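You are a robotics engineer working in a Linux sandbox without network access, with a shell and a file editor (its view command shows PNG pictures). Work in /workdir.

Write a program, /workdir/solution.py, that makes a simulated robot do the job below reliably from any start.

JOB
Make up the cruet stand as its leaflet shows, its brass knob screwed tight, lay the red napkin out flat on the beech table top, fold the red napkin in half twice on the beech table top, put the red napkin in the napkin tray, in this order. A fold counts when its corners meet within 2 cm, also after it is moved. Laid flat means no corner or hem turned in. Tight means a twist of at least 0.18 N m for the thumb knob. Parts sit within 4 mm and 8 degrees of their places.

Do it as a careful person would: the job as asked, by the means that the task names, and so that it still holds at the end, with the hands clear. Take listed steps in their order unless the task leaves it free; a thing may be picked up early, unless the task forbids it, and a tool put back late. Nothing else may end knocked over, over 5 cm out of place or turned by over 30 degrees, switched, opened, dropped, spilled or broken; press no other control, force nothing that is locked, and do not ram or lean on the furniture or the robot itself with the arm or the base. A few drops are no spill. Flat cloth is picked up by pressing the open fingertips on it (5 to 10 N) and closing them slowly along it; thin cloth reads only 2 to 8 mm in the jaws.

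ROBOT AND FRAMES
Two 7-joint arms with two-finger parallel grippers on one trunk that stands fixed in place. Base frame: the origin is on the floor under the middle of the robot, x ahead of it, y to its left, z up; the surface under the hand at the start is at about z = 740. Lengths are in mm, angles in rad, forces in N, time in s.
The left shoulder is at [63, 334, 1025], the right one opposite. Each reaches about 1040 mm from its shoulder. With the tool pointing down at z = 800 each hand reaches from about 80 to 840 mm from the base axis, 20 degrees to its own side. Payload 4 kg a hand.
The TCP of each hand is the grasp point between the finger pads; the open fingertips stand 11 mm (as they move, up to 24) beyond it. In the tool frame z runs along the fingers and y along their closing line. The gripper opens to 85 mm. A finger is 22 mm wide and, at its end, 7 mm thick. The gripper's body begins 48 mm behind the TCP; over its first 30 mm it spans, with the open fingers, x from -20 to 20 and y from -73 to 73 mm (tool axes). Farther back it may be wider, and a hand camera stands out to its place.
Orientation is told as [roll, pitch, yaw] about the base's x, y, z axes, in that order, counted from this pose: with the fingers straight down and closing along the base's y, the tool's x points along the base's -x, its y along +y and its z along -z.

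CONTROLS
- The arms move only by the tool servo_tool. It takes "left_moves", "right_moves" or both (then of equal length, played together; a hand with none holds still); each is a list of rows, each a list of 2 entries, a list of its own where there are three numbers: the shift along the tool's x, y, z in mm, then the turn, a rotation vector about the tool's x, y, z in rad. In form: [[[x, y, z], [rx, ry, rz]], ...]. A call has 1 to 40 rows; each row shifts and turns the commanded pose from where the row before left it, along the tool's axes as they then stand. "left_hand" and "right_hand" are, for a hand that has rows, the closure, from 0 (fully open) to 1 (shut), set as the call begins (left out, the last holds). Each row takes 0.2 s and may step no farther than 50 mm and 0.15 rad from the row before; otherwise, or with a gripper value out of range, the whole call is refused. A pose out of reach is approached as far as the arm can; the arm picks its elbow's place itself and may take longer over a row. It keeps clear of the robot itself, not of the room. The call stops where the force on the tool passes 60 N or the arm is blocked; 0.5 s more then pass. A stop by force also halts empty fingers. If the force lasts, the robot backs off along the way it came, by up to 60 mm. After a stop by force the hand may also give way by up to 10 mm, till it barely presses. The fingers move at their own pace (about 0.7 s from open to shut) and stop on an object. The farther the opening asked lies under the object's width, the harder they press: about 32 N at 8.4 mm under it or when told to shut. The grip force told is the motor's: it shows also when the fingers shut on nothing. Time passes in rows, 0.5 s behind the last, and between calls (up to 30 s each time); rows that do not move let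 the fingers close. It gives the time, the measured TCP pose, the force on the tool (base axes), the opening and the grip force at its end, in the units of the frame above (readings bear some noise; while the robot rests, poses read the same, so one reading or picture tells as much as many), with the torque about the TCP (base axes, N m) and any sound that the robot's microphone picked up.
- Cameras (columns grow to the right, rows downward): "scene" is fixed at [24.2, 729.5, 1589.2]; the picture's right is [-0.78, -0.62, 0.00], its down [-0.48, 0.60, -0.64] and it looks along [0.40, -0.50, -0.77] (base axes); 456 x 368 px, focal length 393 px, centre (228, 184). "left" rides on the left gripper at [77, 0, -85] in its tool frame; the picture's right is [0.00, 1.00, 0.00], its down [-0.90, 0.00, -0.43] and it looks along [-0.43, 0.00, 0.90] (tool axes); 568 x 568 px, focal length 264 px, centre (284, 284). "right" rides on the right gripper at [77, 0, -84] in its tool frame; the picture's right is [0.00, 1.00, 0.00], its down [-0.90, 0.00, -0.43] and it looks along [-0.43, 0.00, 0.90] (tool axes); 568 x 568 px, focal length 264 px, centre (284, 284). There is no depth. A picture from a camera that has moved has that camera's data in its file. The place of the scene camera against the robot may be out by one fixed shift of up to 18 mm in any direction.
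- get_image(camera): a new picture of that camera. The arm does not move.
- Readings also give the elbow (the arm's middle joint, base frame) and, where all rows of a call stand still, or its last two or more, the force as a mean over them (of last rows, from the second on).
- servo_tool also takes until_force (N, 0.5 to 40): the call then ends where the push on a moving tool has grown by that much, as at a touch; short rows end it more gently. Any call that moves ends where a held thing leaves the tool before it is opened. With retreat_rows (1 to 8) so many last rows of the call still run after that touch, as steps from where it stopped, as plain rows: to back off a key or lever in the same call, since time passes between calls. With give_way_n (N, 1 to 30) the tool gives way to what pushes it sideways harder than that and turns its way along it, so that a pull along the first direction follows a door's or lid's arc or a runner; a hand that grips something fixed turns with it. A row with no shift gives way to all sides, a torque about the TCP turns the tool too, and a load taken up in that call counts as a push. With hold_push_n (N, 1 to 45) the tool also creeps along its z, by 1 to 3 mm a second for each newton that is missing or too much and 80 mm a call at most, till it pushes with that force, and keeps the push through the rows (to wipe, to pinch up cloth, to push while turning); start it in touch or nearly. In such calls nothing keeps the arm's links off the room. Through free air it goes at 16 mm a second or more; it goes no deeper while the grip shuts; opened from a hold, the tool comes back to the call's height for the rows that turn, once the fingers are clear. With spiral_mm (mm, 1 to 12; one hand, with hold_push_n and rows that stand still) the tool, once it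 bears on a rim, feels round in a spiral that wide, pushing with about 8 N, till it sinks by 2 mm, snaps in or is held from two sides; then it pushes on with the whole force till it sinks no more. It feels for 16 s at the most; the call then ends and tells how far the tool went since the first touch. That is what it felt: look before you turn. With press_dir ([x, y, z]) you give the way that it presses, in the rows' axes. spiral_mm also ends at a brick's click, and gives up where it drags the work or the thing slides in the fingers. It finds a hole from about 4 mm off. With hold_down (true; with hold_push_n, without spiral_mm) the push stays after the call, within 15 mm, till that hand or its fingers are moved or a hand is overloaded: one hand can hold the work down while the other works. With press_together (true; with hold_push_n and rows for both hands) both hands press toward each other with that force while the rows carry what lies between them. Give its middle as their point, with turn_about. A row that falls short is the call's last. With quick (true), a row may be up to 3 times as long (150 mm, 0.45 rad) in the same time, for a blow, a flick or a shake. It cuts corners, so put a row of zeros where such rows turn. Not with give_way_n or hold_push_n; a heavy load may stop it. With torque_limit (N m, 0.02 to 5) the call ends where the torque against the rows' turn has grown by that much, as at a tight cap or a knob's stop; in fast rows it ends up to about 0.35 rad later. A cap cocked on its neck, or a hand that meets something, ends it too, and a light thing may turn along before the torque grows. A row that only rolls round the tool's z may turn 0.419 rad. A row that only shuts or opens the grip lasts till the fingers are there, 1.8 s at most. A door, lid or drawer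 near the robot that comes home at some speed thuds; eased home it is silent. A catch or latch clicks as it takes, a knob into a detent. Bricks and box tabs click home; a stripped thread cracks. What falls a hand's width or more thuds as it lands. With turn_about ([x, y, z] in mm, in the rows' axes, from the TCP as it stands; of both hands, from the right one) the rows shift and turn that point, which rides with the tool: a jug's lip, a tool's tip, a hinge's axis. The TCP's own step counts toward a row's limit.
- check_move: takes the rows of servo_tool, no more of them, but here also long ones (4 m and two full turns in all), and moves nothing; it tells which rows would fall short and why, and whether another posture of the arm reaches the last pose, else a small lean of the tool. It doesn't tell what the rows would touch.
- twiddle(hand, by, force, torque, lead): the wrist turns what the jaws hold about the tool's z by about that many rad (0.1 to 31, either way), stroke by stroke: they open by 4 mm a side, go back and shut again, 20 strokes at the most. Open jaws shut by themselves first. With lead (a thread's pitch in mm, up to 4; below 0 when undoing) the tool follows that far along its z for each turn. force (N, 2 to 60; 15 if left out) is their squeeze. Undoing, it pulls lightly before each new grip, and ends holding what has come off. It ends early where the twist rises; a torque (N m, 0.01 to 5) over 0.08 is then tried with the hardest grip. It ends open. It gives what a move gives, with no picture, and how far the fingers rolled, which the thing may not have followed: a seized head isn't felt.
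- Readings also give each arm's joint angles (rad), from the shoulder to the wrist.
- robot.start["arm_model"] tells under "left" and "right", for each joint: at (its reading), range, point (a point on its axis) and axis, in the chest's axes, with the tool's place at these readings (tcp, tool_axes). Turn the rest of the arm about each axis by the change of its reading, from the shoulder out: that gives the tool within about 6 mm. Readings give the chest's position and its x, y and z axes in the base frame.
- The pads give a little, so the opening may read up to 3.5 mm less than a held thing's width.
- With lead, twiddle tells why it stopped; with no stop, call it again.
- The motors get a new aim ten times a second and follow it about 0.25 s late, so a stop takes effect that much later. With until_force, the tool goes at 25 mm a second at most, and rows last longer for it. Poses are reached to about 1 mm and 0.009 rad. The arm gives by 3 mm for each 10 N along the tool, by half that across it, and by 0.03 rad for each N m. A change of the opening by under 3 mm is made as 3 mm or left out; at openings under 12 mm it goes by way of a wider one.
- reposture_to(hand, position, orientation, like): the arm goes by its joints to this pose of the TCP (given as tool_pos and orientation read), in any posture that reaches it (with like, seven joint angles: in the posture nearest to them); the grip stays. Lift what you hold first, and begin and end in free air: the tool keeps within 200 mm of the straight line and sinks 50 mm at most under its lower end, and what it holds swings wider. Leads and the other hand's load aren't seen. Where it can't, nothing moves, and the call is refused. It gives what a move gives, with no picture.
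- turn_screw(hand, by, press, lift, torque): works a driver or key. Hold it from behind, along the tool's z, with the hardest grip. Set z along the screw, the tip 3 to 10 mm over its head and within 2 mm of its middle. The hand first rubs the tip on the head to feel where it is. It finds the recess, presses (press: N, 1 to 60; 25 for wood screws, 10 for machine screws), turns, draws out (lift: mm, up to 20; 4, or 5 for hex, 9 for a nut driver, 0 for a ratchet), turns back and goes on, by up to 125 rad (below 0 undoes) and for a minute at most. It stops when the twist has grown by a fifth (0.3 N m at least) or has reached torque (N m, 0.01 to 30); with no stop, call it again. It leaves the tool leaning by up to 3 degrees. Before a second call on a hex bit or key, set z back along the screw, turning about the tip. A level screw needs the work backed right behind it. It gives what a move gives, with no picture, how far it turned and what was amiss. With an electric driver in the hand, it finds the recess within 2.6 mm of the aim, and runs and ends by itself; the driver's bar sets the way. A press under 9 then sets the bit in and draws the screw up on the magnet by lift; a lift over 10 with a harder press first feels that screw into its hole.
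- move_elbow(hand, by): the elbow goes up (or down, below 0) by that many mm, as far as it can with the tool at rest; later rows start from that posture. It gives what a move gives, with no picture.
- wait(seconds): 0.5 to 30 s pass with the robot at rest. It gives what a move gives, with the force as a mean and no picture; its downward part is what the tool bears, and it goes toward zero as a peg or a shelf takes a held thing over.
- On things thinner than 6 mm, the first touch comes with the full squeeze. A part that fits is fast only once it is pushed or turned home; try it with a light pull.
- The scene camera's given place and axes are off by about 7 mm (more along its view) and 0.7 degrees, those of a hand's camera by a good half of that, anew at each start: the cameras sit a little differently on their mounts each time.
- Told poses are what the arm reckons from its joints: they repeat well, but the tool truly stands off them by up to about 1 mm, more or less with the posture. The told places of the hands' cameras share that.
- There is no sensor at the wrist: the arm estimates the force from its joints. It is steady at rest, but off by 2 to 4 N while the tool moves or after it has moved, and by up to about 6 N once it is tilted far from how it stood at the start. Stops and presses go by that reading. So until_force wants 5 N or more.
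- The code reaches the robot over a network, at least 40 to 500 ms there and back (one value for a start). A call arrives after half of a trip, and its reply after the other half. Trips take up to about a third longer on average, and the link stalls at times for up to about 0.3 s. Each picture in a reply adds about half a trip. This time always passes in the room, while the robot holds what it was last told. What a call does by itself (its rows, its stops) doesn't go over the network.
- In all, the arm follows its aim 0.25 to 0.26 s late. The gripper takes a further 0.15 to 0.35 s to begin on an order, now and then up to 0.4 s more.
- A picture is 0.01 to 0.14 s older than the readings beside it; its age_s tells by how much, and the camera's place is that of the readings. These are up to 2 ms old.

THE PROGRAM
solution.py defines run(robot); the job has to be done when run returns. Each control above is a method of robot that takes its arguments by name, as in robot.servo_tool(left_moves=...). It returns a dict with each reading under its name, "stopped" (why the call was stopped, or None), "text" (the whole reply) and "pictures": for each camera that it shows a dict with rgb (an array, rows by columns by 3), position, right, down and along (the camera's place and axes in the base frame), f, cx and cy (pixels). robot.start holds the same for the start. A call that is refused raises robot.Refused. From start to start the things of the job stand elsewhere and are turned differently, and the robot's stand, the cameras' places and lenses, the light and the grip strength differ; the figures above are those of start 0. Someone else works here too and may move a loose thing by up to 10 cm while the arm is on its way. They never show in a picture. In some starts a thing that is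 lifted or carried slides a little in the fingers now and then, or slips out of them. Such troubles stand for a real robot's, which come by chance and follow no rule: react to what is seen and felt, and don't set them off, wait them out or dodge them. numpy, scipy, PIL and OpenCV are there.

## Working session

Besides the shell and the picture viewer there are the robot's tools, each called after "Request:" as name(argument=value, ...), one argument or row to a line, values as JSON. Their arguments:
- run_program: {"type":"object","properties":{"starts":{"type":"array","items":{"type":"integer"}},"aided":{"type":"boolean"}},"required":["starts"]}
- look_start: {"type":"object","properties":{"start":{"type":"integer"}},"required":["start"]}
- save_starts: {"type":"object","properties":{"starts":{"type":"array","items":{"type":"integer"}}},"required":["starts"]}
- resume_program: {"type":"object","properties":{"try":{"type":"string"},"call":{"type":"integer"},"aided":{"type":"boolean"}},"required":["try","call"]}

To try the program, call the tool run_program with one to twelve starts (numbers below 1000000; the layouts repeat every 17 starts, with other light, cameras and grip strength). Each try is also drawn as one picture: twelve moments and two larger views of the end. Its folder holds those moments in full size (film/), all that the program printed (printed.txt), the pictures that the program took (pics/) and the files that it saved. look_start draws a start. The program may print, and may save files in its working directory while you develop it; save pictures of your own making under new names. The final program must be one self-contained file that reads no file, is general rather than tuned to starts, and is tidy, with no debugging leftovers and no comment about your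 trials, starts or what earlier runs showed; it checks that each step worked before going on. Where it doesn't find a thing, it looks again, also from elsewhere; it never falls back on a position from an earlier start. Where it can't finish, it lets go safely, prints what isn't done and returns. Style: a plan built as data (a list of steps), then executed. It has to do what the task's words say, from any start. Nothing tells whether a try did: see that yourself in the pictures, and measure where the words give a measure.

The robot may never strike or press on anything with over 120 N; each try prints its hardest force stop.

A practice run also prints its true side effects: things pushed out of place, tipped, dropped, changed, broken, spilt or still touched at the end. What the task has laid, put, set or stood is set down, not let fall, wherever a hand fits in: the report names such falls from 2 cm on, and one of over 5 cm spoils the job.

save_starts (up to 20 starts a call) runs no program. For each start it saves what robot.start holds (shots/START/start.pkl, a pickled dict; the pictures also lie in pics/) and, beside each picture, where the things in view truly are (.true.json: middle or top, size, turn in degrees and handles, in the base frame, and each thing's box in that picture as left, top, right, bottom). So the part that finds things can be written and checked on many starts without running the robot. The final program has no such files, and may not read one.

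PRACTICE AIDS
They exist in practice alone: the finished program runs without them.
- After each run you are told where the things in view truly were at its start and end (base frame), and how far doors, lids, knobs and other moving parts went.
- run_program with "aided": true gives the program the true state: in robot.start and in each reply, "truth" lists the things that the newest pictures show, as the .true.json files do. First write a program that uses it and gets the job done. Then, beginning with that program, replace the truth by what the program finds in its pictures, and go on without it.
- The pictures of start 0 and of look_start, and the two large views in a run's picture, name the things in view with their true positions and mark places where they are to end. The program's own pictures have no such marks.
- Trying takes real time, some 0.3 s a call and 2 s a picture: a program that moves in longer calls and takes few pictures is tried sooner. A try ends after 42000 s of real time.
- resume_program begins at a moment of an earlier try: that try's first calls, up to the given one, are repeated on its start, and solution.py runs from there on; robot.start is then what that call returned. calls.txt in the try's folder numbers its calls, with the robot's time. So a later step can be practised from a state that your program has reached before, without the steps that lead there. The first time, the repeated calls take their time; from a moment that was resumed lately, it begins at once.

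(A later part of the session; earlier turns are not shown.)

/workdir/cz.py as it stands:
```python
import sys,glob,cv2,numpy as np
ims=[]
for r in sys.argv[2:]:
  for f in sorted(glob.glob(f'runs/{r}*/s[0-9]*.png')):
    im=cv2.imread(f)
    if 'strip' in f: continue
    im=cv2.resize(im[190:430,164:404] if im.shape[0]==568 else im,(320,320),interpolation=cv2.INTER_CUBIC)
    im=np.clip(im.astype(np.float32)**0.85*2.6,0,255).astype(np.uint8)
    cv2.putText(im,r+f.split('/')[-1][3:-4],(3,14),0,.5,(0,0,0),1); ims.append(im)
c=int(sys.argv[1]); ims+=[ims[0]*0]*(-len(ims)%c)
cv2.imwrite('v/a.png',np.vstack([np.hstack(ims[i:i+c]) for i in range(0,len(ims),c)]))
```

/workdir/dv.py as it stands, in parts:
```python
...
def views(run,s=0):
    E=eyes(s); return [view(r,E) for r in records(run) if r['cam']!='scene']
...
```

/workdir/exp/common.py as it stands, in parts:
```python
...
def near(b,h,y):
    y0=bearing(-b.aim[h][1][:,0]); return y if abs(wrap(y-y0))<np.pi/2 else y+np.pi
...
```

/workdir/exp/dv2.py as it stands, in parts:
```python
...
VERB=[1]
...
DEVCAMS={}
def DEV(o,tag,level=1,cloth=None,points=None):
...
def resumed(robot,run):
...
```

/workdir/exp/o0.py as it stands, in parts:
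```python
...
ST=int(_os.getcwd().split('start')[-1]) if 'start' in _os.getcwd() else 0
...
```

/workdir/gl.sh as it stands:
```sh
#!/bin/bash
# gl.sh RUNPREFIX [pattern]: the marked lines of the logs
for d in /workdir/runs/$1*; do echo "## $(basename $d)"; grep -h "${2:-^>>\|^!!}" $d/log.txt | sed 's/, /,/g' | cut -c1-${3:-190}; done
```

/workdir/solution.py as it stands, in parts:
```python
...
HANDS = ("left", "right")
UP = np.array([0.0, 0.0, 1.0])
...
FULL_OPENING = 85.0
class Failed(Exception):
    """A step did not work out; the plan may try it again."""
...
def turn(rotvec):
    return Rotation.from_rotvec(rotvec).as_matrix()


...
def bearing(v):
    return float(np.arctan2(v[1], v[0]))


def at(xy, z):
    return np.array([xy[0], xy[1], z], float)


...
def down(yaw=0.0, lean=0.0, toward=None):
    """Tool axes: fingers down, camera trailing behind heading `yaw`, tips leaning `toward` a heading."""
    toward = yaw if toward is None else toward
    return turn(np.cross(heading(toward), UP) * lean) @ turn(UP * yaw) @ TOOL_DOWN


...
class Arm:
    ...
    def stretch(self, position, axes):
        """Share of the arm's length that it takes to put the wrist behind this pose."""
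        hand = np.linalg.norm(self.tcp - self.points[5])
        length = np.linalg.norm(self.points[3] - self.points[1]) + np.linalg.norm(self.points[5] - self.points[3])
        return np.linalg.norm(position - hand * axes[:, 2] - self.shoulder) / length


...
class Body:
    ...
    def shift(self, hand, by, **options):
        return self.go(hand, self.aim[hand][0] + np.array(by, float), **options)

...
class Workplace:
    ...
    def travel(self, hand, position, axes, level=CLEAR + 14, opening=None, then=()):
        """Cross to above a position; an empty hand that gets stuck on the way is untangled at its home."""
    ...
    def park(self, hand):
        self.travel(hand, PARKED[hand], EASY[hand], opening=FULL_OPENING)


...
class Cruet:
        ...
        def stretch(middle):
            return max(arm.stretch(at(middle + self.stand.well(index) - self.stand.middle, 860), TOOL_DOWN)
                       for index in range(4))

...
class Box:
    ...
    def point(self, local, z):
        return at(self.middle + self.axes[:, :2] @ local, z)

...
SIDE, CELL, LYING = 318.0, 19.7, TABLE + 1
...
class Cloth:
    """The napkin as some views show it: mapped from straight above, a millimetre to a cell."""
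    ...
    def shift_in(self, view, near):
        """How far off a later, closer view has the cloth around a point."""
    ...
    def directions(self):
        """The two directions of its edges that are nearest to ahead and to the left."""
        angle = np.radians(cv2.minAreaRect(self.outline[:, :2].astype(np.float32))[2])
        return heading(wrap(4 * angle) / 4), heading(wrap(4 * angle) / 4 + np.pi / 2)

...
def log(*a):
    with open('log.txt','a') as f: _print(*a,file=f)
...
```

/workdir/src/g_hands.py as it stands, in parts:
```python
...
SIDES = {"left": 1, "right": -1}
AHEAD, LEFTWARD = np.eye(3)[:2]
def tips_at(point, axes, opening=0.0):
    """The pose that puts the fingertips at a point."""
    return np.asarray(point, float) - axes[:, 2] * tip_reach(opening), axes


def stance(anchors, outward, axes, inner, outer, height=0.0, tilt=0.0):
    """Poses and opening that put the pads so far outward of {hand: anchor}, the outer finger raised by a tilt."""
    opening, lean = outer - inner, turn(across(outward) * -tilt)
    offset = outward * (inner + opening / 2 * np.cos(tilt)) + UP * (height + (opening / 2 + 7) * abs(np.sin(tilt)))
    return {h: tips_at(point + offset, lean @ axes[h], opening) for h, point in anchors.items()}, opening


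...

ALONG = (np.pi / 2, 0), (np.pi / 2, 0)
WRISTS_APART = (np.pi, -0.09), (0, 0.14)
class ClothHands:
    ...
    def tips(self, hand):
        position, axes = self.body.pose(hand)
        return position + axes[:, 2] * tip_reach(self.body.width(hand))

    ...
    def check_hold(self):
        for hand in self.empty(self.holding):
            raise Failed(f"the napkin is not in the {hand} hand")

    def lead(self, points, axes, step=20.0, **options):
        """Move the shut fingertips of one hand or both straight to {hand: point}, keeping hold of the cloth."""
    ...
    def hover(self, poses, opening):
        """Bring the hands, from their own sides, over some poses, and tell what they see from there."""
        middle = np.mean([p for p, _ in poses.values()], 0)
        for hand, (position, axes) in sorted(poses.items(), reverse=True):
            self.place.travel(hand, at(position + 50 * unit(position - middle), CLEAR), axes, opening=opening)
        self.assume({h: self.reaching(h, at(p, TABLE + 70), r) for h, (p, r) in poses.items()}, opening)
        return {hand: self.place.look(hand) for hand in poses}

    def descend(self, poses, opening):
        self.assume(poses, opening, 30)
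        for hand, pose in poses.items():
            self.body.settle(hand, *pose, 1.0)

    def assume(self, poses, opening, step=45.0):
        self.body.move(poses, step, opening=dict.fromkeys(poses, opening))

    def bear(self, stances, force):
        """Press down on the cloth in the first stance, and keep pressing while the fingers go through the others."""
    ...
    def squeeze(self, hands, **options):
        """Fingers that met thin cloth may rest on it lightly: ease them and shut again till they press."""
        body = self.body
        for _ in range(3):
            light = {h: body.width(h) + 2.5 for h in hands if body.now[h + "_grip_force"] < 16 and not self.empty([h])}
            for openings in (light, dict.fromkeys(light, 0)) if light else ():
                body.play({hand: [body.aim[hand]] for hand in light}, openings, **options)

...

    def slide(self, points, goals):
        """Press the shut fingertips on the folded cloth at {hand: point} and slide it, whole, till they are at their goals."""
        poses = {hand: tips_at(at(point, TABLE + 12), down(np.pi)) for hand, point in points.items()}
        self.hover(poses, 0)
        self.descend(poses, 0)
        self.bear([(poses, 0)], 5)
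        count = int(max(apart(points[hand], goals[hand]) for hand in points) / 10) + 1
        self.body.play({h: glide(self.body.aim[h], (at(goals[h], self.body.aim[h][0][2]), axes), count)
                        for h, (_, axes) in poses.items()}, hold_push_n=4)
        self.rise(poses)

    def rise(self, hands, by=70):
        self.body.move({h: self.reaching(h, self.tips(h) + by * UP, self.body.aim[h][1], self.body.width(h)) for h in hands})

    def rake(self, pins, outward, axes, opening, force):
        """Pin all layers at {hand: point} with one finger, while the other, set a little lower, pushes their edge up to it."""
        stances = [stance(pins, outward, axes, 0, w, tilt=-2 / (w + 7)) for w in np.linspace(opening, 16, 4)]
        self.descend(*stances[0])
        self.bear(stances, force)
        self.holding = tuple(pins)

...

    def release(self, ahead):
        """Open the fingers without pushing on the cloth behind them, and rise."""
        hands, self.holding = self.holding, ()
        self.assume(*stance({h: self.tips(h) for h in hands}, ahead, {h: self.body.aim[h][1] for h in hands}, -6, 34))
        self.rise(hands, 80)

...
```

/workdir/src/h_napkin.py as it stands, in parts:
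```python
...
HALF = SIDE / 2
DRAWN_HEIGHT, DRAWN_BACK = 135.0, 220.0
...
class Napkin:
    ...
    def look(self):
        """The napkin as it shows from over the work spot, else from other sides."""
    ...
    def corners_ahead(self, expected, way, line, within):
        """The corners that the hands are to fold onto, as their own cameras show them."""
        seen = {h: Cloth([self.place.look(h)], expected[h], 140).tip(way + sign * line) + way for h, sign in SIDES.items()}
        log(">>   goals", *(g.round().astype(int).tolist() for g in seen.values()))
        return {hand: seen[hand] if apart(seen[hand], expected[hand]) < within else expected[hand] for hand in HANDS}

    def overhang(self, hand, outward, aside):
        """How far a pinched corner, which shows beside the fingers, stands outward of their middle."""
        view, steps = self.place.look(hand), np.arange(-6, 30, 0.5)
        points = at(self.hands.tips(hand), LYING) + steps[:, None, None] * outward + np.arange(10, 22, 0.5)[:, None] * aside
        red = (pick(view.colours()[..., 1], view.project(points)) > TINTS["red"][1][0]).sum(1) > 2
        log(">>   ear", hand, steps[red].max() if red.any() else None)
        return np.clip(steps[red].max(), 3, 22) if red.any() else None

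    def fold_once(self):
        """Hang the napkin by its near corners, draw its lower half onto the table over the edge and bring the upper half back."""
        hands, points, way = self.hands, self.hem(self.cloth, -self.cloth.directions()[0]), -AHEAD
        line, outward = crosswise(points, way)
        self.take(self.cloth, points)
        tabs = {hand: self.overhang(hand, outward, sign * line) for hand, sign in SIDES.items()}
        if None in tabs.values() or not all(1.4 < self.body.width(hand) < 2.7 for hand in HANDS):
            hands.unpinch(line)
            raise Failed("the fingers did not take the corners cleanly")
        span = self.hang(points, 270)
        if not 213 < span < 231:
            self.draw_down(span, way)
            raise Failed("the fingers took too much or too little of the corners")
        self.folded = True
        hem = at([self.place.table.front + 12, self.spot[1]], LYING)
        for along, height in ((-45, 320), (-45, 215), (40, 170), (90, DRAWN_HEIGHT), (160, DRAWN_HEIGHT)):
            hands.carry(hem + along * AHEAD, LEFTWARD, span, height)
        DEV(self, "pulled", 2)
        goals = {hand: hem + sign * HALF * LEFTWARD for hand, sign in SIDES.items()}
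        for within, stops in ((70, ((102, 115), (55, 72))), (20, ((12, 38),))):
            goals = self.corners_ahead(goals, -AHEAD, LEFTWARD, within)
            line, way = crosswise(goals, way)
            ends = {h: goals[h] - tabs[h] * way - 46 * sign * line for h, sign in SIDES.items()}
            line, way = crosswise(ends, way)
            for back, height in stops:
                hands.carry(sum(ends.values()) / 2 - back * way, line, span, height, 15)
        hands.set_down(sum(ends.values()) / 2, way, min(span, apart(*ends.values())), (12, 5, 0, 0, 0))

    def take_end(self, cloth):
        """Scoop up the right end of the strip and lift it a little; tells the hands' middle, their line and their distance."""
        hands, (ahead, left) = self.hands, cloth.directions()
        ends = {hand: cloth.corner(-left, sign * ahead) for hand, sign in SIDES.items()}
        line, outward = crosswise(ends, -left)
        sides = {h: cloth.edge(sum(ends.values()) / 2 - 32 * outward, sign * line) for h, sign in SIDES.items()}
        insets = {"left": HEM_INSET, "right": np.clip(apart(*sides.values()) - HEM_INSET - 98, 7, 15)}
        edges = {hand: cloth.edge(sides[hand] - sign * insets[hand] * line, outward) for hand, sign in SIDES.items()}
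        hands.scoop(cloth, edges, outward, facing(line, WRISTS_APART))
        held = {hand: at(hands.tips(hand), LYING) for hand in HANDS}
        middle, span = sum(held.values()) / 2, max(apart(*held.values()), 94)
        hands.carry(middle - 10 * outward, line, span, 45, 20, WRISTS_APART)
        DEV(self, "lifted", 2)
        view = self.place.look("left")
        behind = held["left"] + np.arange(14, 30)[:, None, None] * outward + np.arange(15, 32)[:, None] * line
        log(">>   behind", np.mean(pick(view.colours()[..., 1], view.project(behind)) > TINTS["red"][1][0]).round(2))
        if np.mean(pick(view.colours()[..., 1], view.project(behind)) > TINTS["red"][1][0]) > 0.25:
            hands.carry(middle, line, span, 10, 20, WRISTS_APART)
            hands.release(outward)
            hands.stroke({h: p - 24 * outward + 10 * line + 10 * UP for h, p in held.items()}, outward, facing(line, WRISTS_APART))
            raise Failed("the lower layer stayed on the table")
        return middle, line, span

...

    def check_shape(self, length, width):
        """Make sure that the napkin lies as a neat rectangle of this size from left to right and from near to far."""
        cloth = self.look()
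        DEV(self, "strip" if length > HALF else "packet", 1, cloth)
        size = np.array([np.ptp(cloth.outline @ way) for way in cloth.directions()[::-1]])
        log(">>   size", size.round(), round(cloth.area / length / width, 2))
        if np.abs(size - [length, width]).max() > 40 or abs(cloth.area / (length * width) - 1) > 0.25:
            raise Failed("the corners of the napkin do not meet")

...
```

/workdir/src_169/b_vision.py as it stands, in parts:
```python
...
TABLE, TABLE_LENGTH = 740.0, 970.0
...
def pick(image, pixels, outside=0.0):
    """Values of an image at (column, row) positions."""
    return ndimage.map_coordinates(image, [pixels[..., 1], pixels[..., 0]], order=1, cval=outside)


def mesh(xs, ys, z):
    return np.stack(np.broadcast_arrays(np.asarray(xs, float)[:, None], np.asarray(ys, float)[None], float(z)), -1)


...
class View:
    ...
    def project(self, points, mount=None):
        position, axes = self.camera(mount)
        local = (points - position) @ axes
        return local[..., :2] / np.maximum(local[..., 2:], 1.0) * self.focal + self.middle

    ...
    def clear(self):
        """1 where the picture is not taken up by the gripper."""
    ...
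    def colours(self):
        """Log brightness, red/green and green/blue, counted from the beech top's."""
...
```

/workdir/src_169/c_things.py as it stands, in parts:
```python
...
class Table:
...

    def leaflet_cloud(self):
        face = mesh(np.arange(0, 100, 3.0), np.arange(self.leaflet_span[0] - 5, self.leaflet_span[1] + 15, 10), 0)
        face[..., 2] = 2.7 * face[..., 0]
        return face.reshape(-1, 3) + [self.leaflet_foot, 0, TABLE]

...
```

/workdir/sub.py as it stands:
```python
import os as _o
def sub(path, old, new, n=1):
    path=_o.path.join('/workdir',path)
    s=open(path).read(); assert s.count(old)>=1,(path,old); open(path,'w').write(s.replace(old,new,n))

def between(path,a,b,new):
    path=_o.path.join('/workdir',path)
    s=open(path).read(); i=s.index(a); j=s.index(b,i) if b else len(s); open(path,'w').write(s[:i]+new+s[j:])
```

```bash
cd /workdir && grep -n "^def hand_boxes" -A14 src/b_vision.py | cut -d- -f2- | cut -c1-150; grep -n "def colours" -A14 src/b_vision.py | cut -d- -f2- ; python3 - <<'E'
exec(open('/workdir/sub.py').read())
G='src/g_hands.py'; P='src/h_napkin.py'
between(G,'    def slide(','    def rise(','''    def slide(self, hand, point, by):
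        """Press the shut fingertips on the folded cloth and slide it, all layers together."""
        poses = {hand: tips_at(at(point, TABLE + 7), down(np.pi))}
        self.place.travel(hand, *poses[hand], opening=0)
        self.descend(poses, 0)
        self.bear([(poses, 0)], 5)
        self.body.shift(hand, at(by, 0), step=10, hold_push_n=5)
        self.rise(poses)

''')
between(G,'    def rake(','    def release(','''    def clamp(self, hand, corner, outward):
        """Take a corner that juts over the table's edge by its faces: one finger lifts it from below, the other comes down on it."""
        body = self.body
        view = self.hover({hand: (corner + 15 * AHEAD, down(np.pi))}, FULL_OPENING)[hand]
        brink, cloth = self.place.table.brink(view, corner + 60 * outward), Cloth([view], corner, 110)
        hem = cloth.edge(at([brink + 15, (corner - 28 * outward)[1]], LYING), -AHEAD)
        log(">>   brink", brink, hem)
        if not 18 < brink - hem[0] < 48:
            raise Failed("the corner does not jut over the table's edge")
        edge = cloth.edge(at([min(brink - 16, hem[0] + 14), hem[1]], LYING), outward)
        for yaw in np.sign(outward[1]) * np.arange(0, -0.7, -0.1):
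            way = turn(UP * yaw) @ outward
            axes = down(np.pi + yaw, 0.65, bearing(-way))
            if body.arms[hand].stretch(*tips_at(edge - TAB * way, axes)) > 0.375:
                break
        closing = axes[:, 1] * np.sign(axes[2, 1])
        for inward, height, opening in ((-22, 45, 60), (-22, -18, 60), (13, -18, 60), (TAB, 3, 60), (TAB, 3, 36), (TAB, 3, 14), (TAB, 3, 0)):
            position, _ = tips_at(edge - inward * way + height * UP + opening / 2 * closing, axes, opening)
            self.assume({hand: (position - max(12 - inward, 0) * way[0] * AHEAD, axes)}, opening, 20 if height > 3 else 8)
            DEV(self, f"c{inward:.0f}_{height}_{opening}", 2)
        self.holding = hand,
        self.squeeze([hand])
        self.check_hold()
        return way

    def clasp(self, cloth, hand, edge, outward, axes):
        """Take the folded cloth beside its spine: one finger pins it while the other pushes its edge up to that one."""
        view = self.hover(*stance({hand: edge}, outward, {hand: axes}, -31, 8))[hand]
        pins = {hand: at(edge + cloth.shift_in(view, edge) - 31 * outward, TABLE + 10)}
        stances = [stance(pins, outward, {hand: axes}, 0, w, tilt=-2 / (w + 7)) for w in (39, 31, 23, 16)]
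        self.descend(*stances[0])
        self.bear(stances, 7)
        position, axes = self.body.aim[hand]
        self.bear([({hand: (position - 5 * outward, axes)}, 0)], 4)
        self.holding += hand,
        self.squeeze([hand])
        self.check_hold()
        DEV(self, "clasped")

''')
sub(G,'''ALONG = (np.pi''','''TAB = 25.0  # how much of a corner is taken between the pads
ALONG = (np.pi''')
sub('src/c_things.py','''    def leaflet_cloud(self):''','''    def brink(self, view, near):
        """Where the front edge is, as a close view shows it beside a point."""
        xs = self.front + np.arange(-10, 24, 0.5)
        pixels = view.project(mesh(xs, near[1] + np.arange(-15, 60, 3), TABLE))
        steps = [ndimage.gaussian_filter1d(pick(view.colours()[..., channel], pixels), 2, axis=0, order=1) for channel in range(3)]
        return xs[np.argmax(np.abs(np.median(steps, 2)).T @ [1, 2, 2])]

    def leaflet_cloud(self):''')
between(P,'    def take_end','    def check_shape','''    def jut(self, hand):
        """Slide the folded napkin till its near corner on this hand's side juts over the table's edge; tells where that is."""
        ahead, left = self.cloth.directions()
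        corner = self.cloth.corner(-ahead, SIDES[hand] * left)
        by = (self.place.table.brink(self.cloth.views[0], corner + 60 * SIDES[hand] * left) - 31 - corner[0]) * AHEAD
        if abs(by[0]) > 6:
            self.hands.slide(hand, corner + 50 * ahead - 35 * SIDES[hand] * left, by)
        return corner + by

    def fold_twice(self):
        """Turn the left end of the strip over onto the right end, held by its corners and by its spine."""
        hands = self.hands
        self.place.park("right")
        self.jut("left")
        cloth = self.look()
        DEV(self, "jut", 1, cloth)
        ahead, left = cloth.directions()
        ends, goals = ({h: cloth.corner(way, -sign * ahead) for h, sign in SIDES.items()} for way in (left, -left))
        self.place.park("right")
        way = hands.clamp("left", ends["left"], LEFTWARD)
        axes = {"left": down(bearing(way) + np.pi / 2, 0.2, 0), "right": down(bearing(-ahead))}
        held = {"left": hands.tips("left")}
        hands.lead({"left": held["left"] + 4 * UP}, axes)
        DEV(self, "upright")
        hands.clasp(cloth, "right", cloth.edge(ends["right"] - 14 * ahead - 30 * left, left), left, axes["right"])
        held["right"] = hands.tips("right")
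        axes["left"] = down(2 * bearing(left) - bearing(way) + np.pi / 2, 0.2, 0)
        lands = {h: goals[h] + (ends[h] - held[h]) @ left * left + (held[h] - ends[h]) @ ahead * ahead for h in HANDS}
        for share, height in ((0.5, 112), (0.78, 68), (0.93, 32), (1, 9)):
            hands.lead({h: at(held[h] + share * (lands[h] - held[h]), TABLE + height) for h in HANDS}, axes)
            DEV(self, f"over{height}")
        hands.release(-left)
        DEV(self, "open")

''')
sub(P,'''        for within, stops in ((70, ((102, 115), (55, 72))), (20, ((12, 38),))):
            goals = self.corners_ahead(goals, -AHEAD, LEFTWARD, within)
''','''        for within, stops in ((0, ((102, 115), (45, 64))), (40, ((20, 45),)), (15, ((12, 38),))):
            goals = self.corners_ahead(goals, -AHEAD, LEFTWARD, within) if within else goals
            DEV(self, "goal", 2)
''')
sub(P,'table.front + 12, self.spot[1]], LYING)','table.front + 36, self.spot[1]], LYING)')
sub(P,'((-45, 320), (-45, 215), (40, 170), (90, DRAWN_HEIGHT), (160, DRAWN_HEIGHT))','((-68, 320), (-68, 215), (20, 170), (80, DRAWN_HEIGHT), (166, DRAWN_HEIGHT))')
sub(P,'self.overhang(hand, outward, sign * line)','self.overhang(hand, outward, -sign * line)')
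sub(P,'np.arange(10, 22, 0.5)[:, None] * aside','np.arange(24, 32, 0.5)[:, None] * aside')
E
cat > exp/e1.py <<'E'
def run(robot):
    nk,b=resumed(robot,f'169_start{ST}'); log('>> began',_time.strftime('%H:%M:%S'),nk.place.table.front); hs=nk.hands
    VERB[0]=2; DEVCAMS.clear(); DEVCAMS.update(goal='l',upright='l',clasped='r',over9='lr',open='lr',over112='s'); DEVCAMS.update({'c13_-18_60':'l','c25_3_60':'l','c25_3_0':'l'})
    cl=nk.look()
    ov=nk.overhang; nk.overhang=lambda *a:ov(*a) or 12
    nk.fold_once(); nk.check_shape(SIDE,HALF); nk.fold_twice(); nk.check_shape(HALF,HALF)
E
./mk.sh exp/dv2.py exp/o0.py exp/e1.py; grep -c "def clamp" solution.py
```

```text
45:def hand_boxes(opening):
    """The gripper as boxes (lowest corner, highest corner) in the tool frame."""
    gap, tip = opening / 2, tip_reach(opening)
    finger = [((-11, gap, tip - 8), (11, gap + 7.5, tip)), ((-11, gap, tip - 30), (11, gap + 12, tip - 8)),
              ((-14, gap, tip - 48), (14, gap + 22, tip - 30))]
    mirrored = [((low[0], -high[1], low[2]), (high[0], -low[1], high[2])) for low, high in finger]
    wide = 62 + 0.13 * opening
    rest = [((-20, -wide + 14, -48), (20, -gap, tip - 48)), ((-20, gap, -48), (20, wide - 14, tip - 48)),
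            ((-20, -wide, -78), (20, wide, -48)), ((-44, -wide, -110), (44, wide, -78)),
            ((-48, -48, -300), (48, 48, -110)), ((40, -26, -125), (100, 26, -70))]
    return np.array(finger + mirrored + rest, float)


def clearance(position, axes, opening, cloud):
    """The least distance between the gripper in this pose and a cloud of points."""
117:    def colours(self):
        """Log brightness, red/green and green/blue, counted from the beech top's."""
        if "colours" not in self.cache:
            colours = self.cache["colours"] = self.logs - self.eye.beech
            beech = (np.abs(colours) < [0.9, 0.04, 0.06]).all(2) & (self.clear() > 0)
            if beech.sum() > 5000:
                colours[..., 0] -= np.median(colours[beech, 0])
        return self.cache["colours"]

    def tint(self, name):
        """From -1 where a pixel surely lacks this tint to 1 where it has it; 0 behind the gripper."""
        if name not in self.cache:
            low, high = np.array(TINTS[name]).T
            margin = np.minimum(self.colours() - low, high - self.colours()) / TINT_SOFTNESS
            self.cache[name] = (np.clip(margin.min(2), -1, 1) * self.clear()).astype(np.float32)
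1
```

Request:
resume_program(
  try="169_start91",
  call=338,
  aided=true,
)

```text
start 91: the program crashed; ended at 998 s after 90 calls; force stops 0; side effects: tt napkin is still touched; picture: runs/172_start91/film.png
truly, at the start (base frame, mm): cruet stand middle [614.0, 238.0, 803.0], turned -89.0 degrees; handle post middle [415.0, 352.0, 796.0], turned -95.0 degrees; salt shaker middle [335.0, 126.0, 778.0], turned -148.0 degrees; pepper shaker middle [453.0, 258.0, 778.0], turned 80.0 degrees; sesame oil cruet middle [471.0, 168.0, 784.0], turned 32.0 degrees; rice vinegar cruet middle [530.0, 38.0, 784.0], turned -152.0 degrees; thumb knob middle [401.0, 398.0, 751.0], turned -5.0 degrees; red napkin middle [812.0, -315.0, 770.0], its own corners [[823.0, -186.0, 759.0], [705.0, -331.0, 756.0], [821.0, -448.0, 757.0], [915.0, -295.0, 757.0]], 32% lying open; beech table top top [648.0, -50.0, 740.0], turned -90.0 degrees; napkin tray top [458.0, -370.0, 745.0], turned -90.0 degrees; napkin tray middle [458.0, -370.0, 754.0], turned -90.0 degrees; peg board middle [385.0, 355.0, 755.0], turned -95.0 degrees; linen basket middle [810.0, -315.0, 758.0], turned -123.0 degrees
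truly, at the end (base frame, mm): cruet stand middle [612.0, 343.0, 803.0], turned -81.0 degrees; handle post middle [612.0, 344.0, 810.0], turned -82.0 degrees; salt shaker middle [566.0, 375.0, 790.0], turned 138.0 degrees; pepper shaker middle [579.0, 298.0, 790.0], turned 134.0 degrees; sesame oil cruet middle [644.0, 388.0, 796.0], turned -94.0 degrees; rice vinegar cruet middle [657.0, 310.0, 796.0], turned -8.0 degrees; thumb knob middle [612.0, 343.0, 865.0], turned 70.0 degrees; red napkin middle [374.0, 49.0, 744.0], its own corners [[264.0, 178.0, 755.0], [266.0, 178.0, 758.0], [335.0, -118.0, 742.0], [338.0, -119.0, 741.0]], 50% lying open; beech table top top [648.0, -50.0, 740.0], turned -90.0 degrees; napkin tray top [458.0, -370.0, 745.0], turned -90.0 degrees; peg board middle [385.0, 355.0, 755.0], turned -95.0 degrees; napkin tray middle [458.0, -370.0, 754.0], turned -90.0 degrees; splash collar middle [423.0, -665.0, 753.0], turned -90.0 degrees
Traceback (most recent call last):
  File "solution.py", line 2507, in run
    nk.fold_once(); nk.check_shape(SIDE,HALF); nk.fold_twice(); nk.check_shape(HALF,HALF)
                                               ~~~~~~~~~~~~~^^
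  File "solution.py", line 2229, in fold_twice
    hands.lead({"left": held["left"] + 4 * UP}, axes)
    ~~~~~~~~~~^^^^^^^^^^^^^^^^^^^^^^^^^^^^^^^^^^^^^^^
  File "solution.py", line 1733, in lead
    touched = self.body.move(poses, step, **options)
  File "solution.py", line 235, in move
    return self.play({h: glide(self.aim[h], g, count, spins[h]) for h, g in goals.items()}, **options)
           ~~~~~~~~~^^^^^^^^^^^^^^^^^^^^^^^^^^^^^^^^^^^^^^^^^^^^^^^^^^^^^^^^^^^^^^^^^^^^^^^^^^^^^^^^^^
  File "solution.py", line 196, in play
    raise OutOfReach(f"the {hand} hand cannot reach {np.round(aim_p)}")
<run_path>.OutOfReach: the left hand cannot reach [270. 170. 770.]
```

```bash
cd /workdir; ./gl.sh 172; python3 cz.py 6 172
```

```text
## 172_start91
>> began 23:05:39 300.0
>>   pinched  #17 [[705,162,741],[413,187,740],[355,-67,741],[662,-145,741]] tips [([419,171,742],2.1),([368,-54,743],2.1)]
>>   ear left 10.5
>>   ear right 13.0
>>   taut232  #24 [[511,193,807],[470,147,1057],[469,-94,1057],[509,-113,802]] tips [([480,146,1074],2.1),([477,-86,1070],2.1)]
>>   pulled   #30 [[333,196,742],[491,140,858],[493,-91,863],[333,-115,741]] tips [([502,143,875],2.1),([502,-81,875],2.1)]
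>>   goal     #31 [[333,196,742],[491,140,858],[493,-91,863],[333,-115,741]] tips [([502,143,875],2.1),([502,-81,875],2.1)]
>>   goals [333,196,741] [339,-115,741]
>>   goal     #36 [[333,196,742],[380,140,788],[385,-85,788],[333,-115,741]] tips [([391,144,805],2.1),([393,-81,803],2.1)]
>>   goals [335,198,741] [331,-115,741]
>>   goal     #40 01 [332,196,742] [21,-39,27] 32 [333,-115,741] [29,41,28] tips [([363,154,786],2.1),([370,-70,785],2.1)]
>>   laid     #47 01 [332,196,741] [1,-29,1] 32 [333,-114,741] [2,32,0] tips [([345,153,744],2.1),([344,-68,743],2.1)]
>>   unpinched #52 01 [331,201,741] [1,-4,5] 32 [333,-117,741] [0,1,1] tips [([345,179,742],52.0),([345,-95,742],52.4)]
>> strip call 59 t 942.3 open 0.52 area 0.474 01 [331,201,741] [1,-4,4] 32 [333,-118,741] [0,2,1]
>>   size [333. 158.] 0.95
>> jut call 71 t 970.8 open 0.51 area 0.47 01 [270,190,723] [-4,-3,12] 32 [339,-120,741] [0,1,1]
>>   brink 298.5 [271.5        163.14470747 741.        ]
>>   c-22_45_60 #77 01 [270,190,723] [-4,-3,12] 32 [339,-120,741] [0,1,1] tips [([272,192,803],60.0),([401,-421,1067],85.1)]
>>   c-22_-18_60 #79 01 [270,190,723] [-4,-3,12] 32 [339,-120,741] [0,1,1] tips [([271,191,739],59.6),([401,-421,1067],85.1)]
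>>   c13_-18_60 #81 01 [269,184,723] [-3,-3,11] 32 [339,-120,741] [0,1,1] tips [([272,159,739],60.0),([401,-421,1067],85.1)]
>>   c25_3_60 #83 01 [264,175,758] [3,-6,9] 32 [339,-120,741] [0,1,1] tips [([268,147,761],60.0),([401,-421,1067],85.1)]
>>   c25_3_36 #85 01 [265,175,760] [4,-5,10] 32 [339,-120,741] [0,1,1] tips [([271,157,753],36.1),([401,-421,1067],85.1)]
>>   c25_3_14 #87 01 [266,176,761] [3,-2,6] 32 [339,-120,741] [0,1,1] tips [([274,165,747],14.0),([401,-421,1067],85.1)]
>>   c25_3_0  #89 01 [265,182,755] [3,1,2] 32 [339,-119,741] [-3,1,1] tips [([275,170,742],2.1),([401,-421,1067],85.1)]
```

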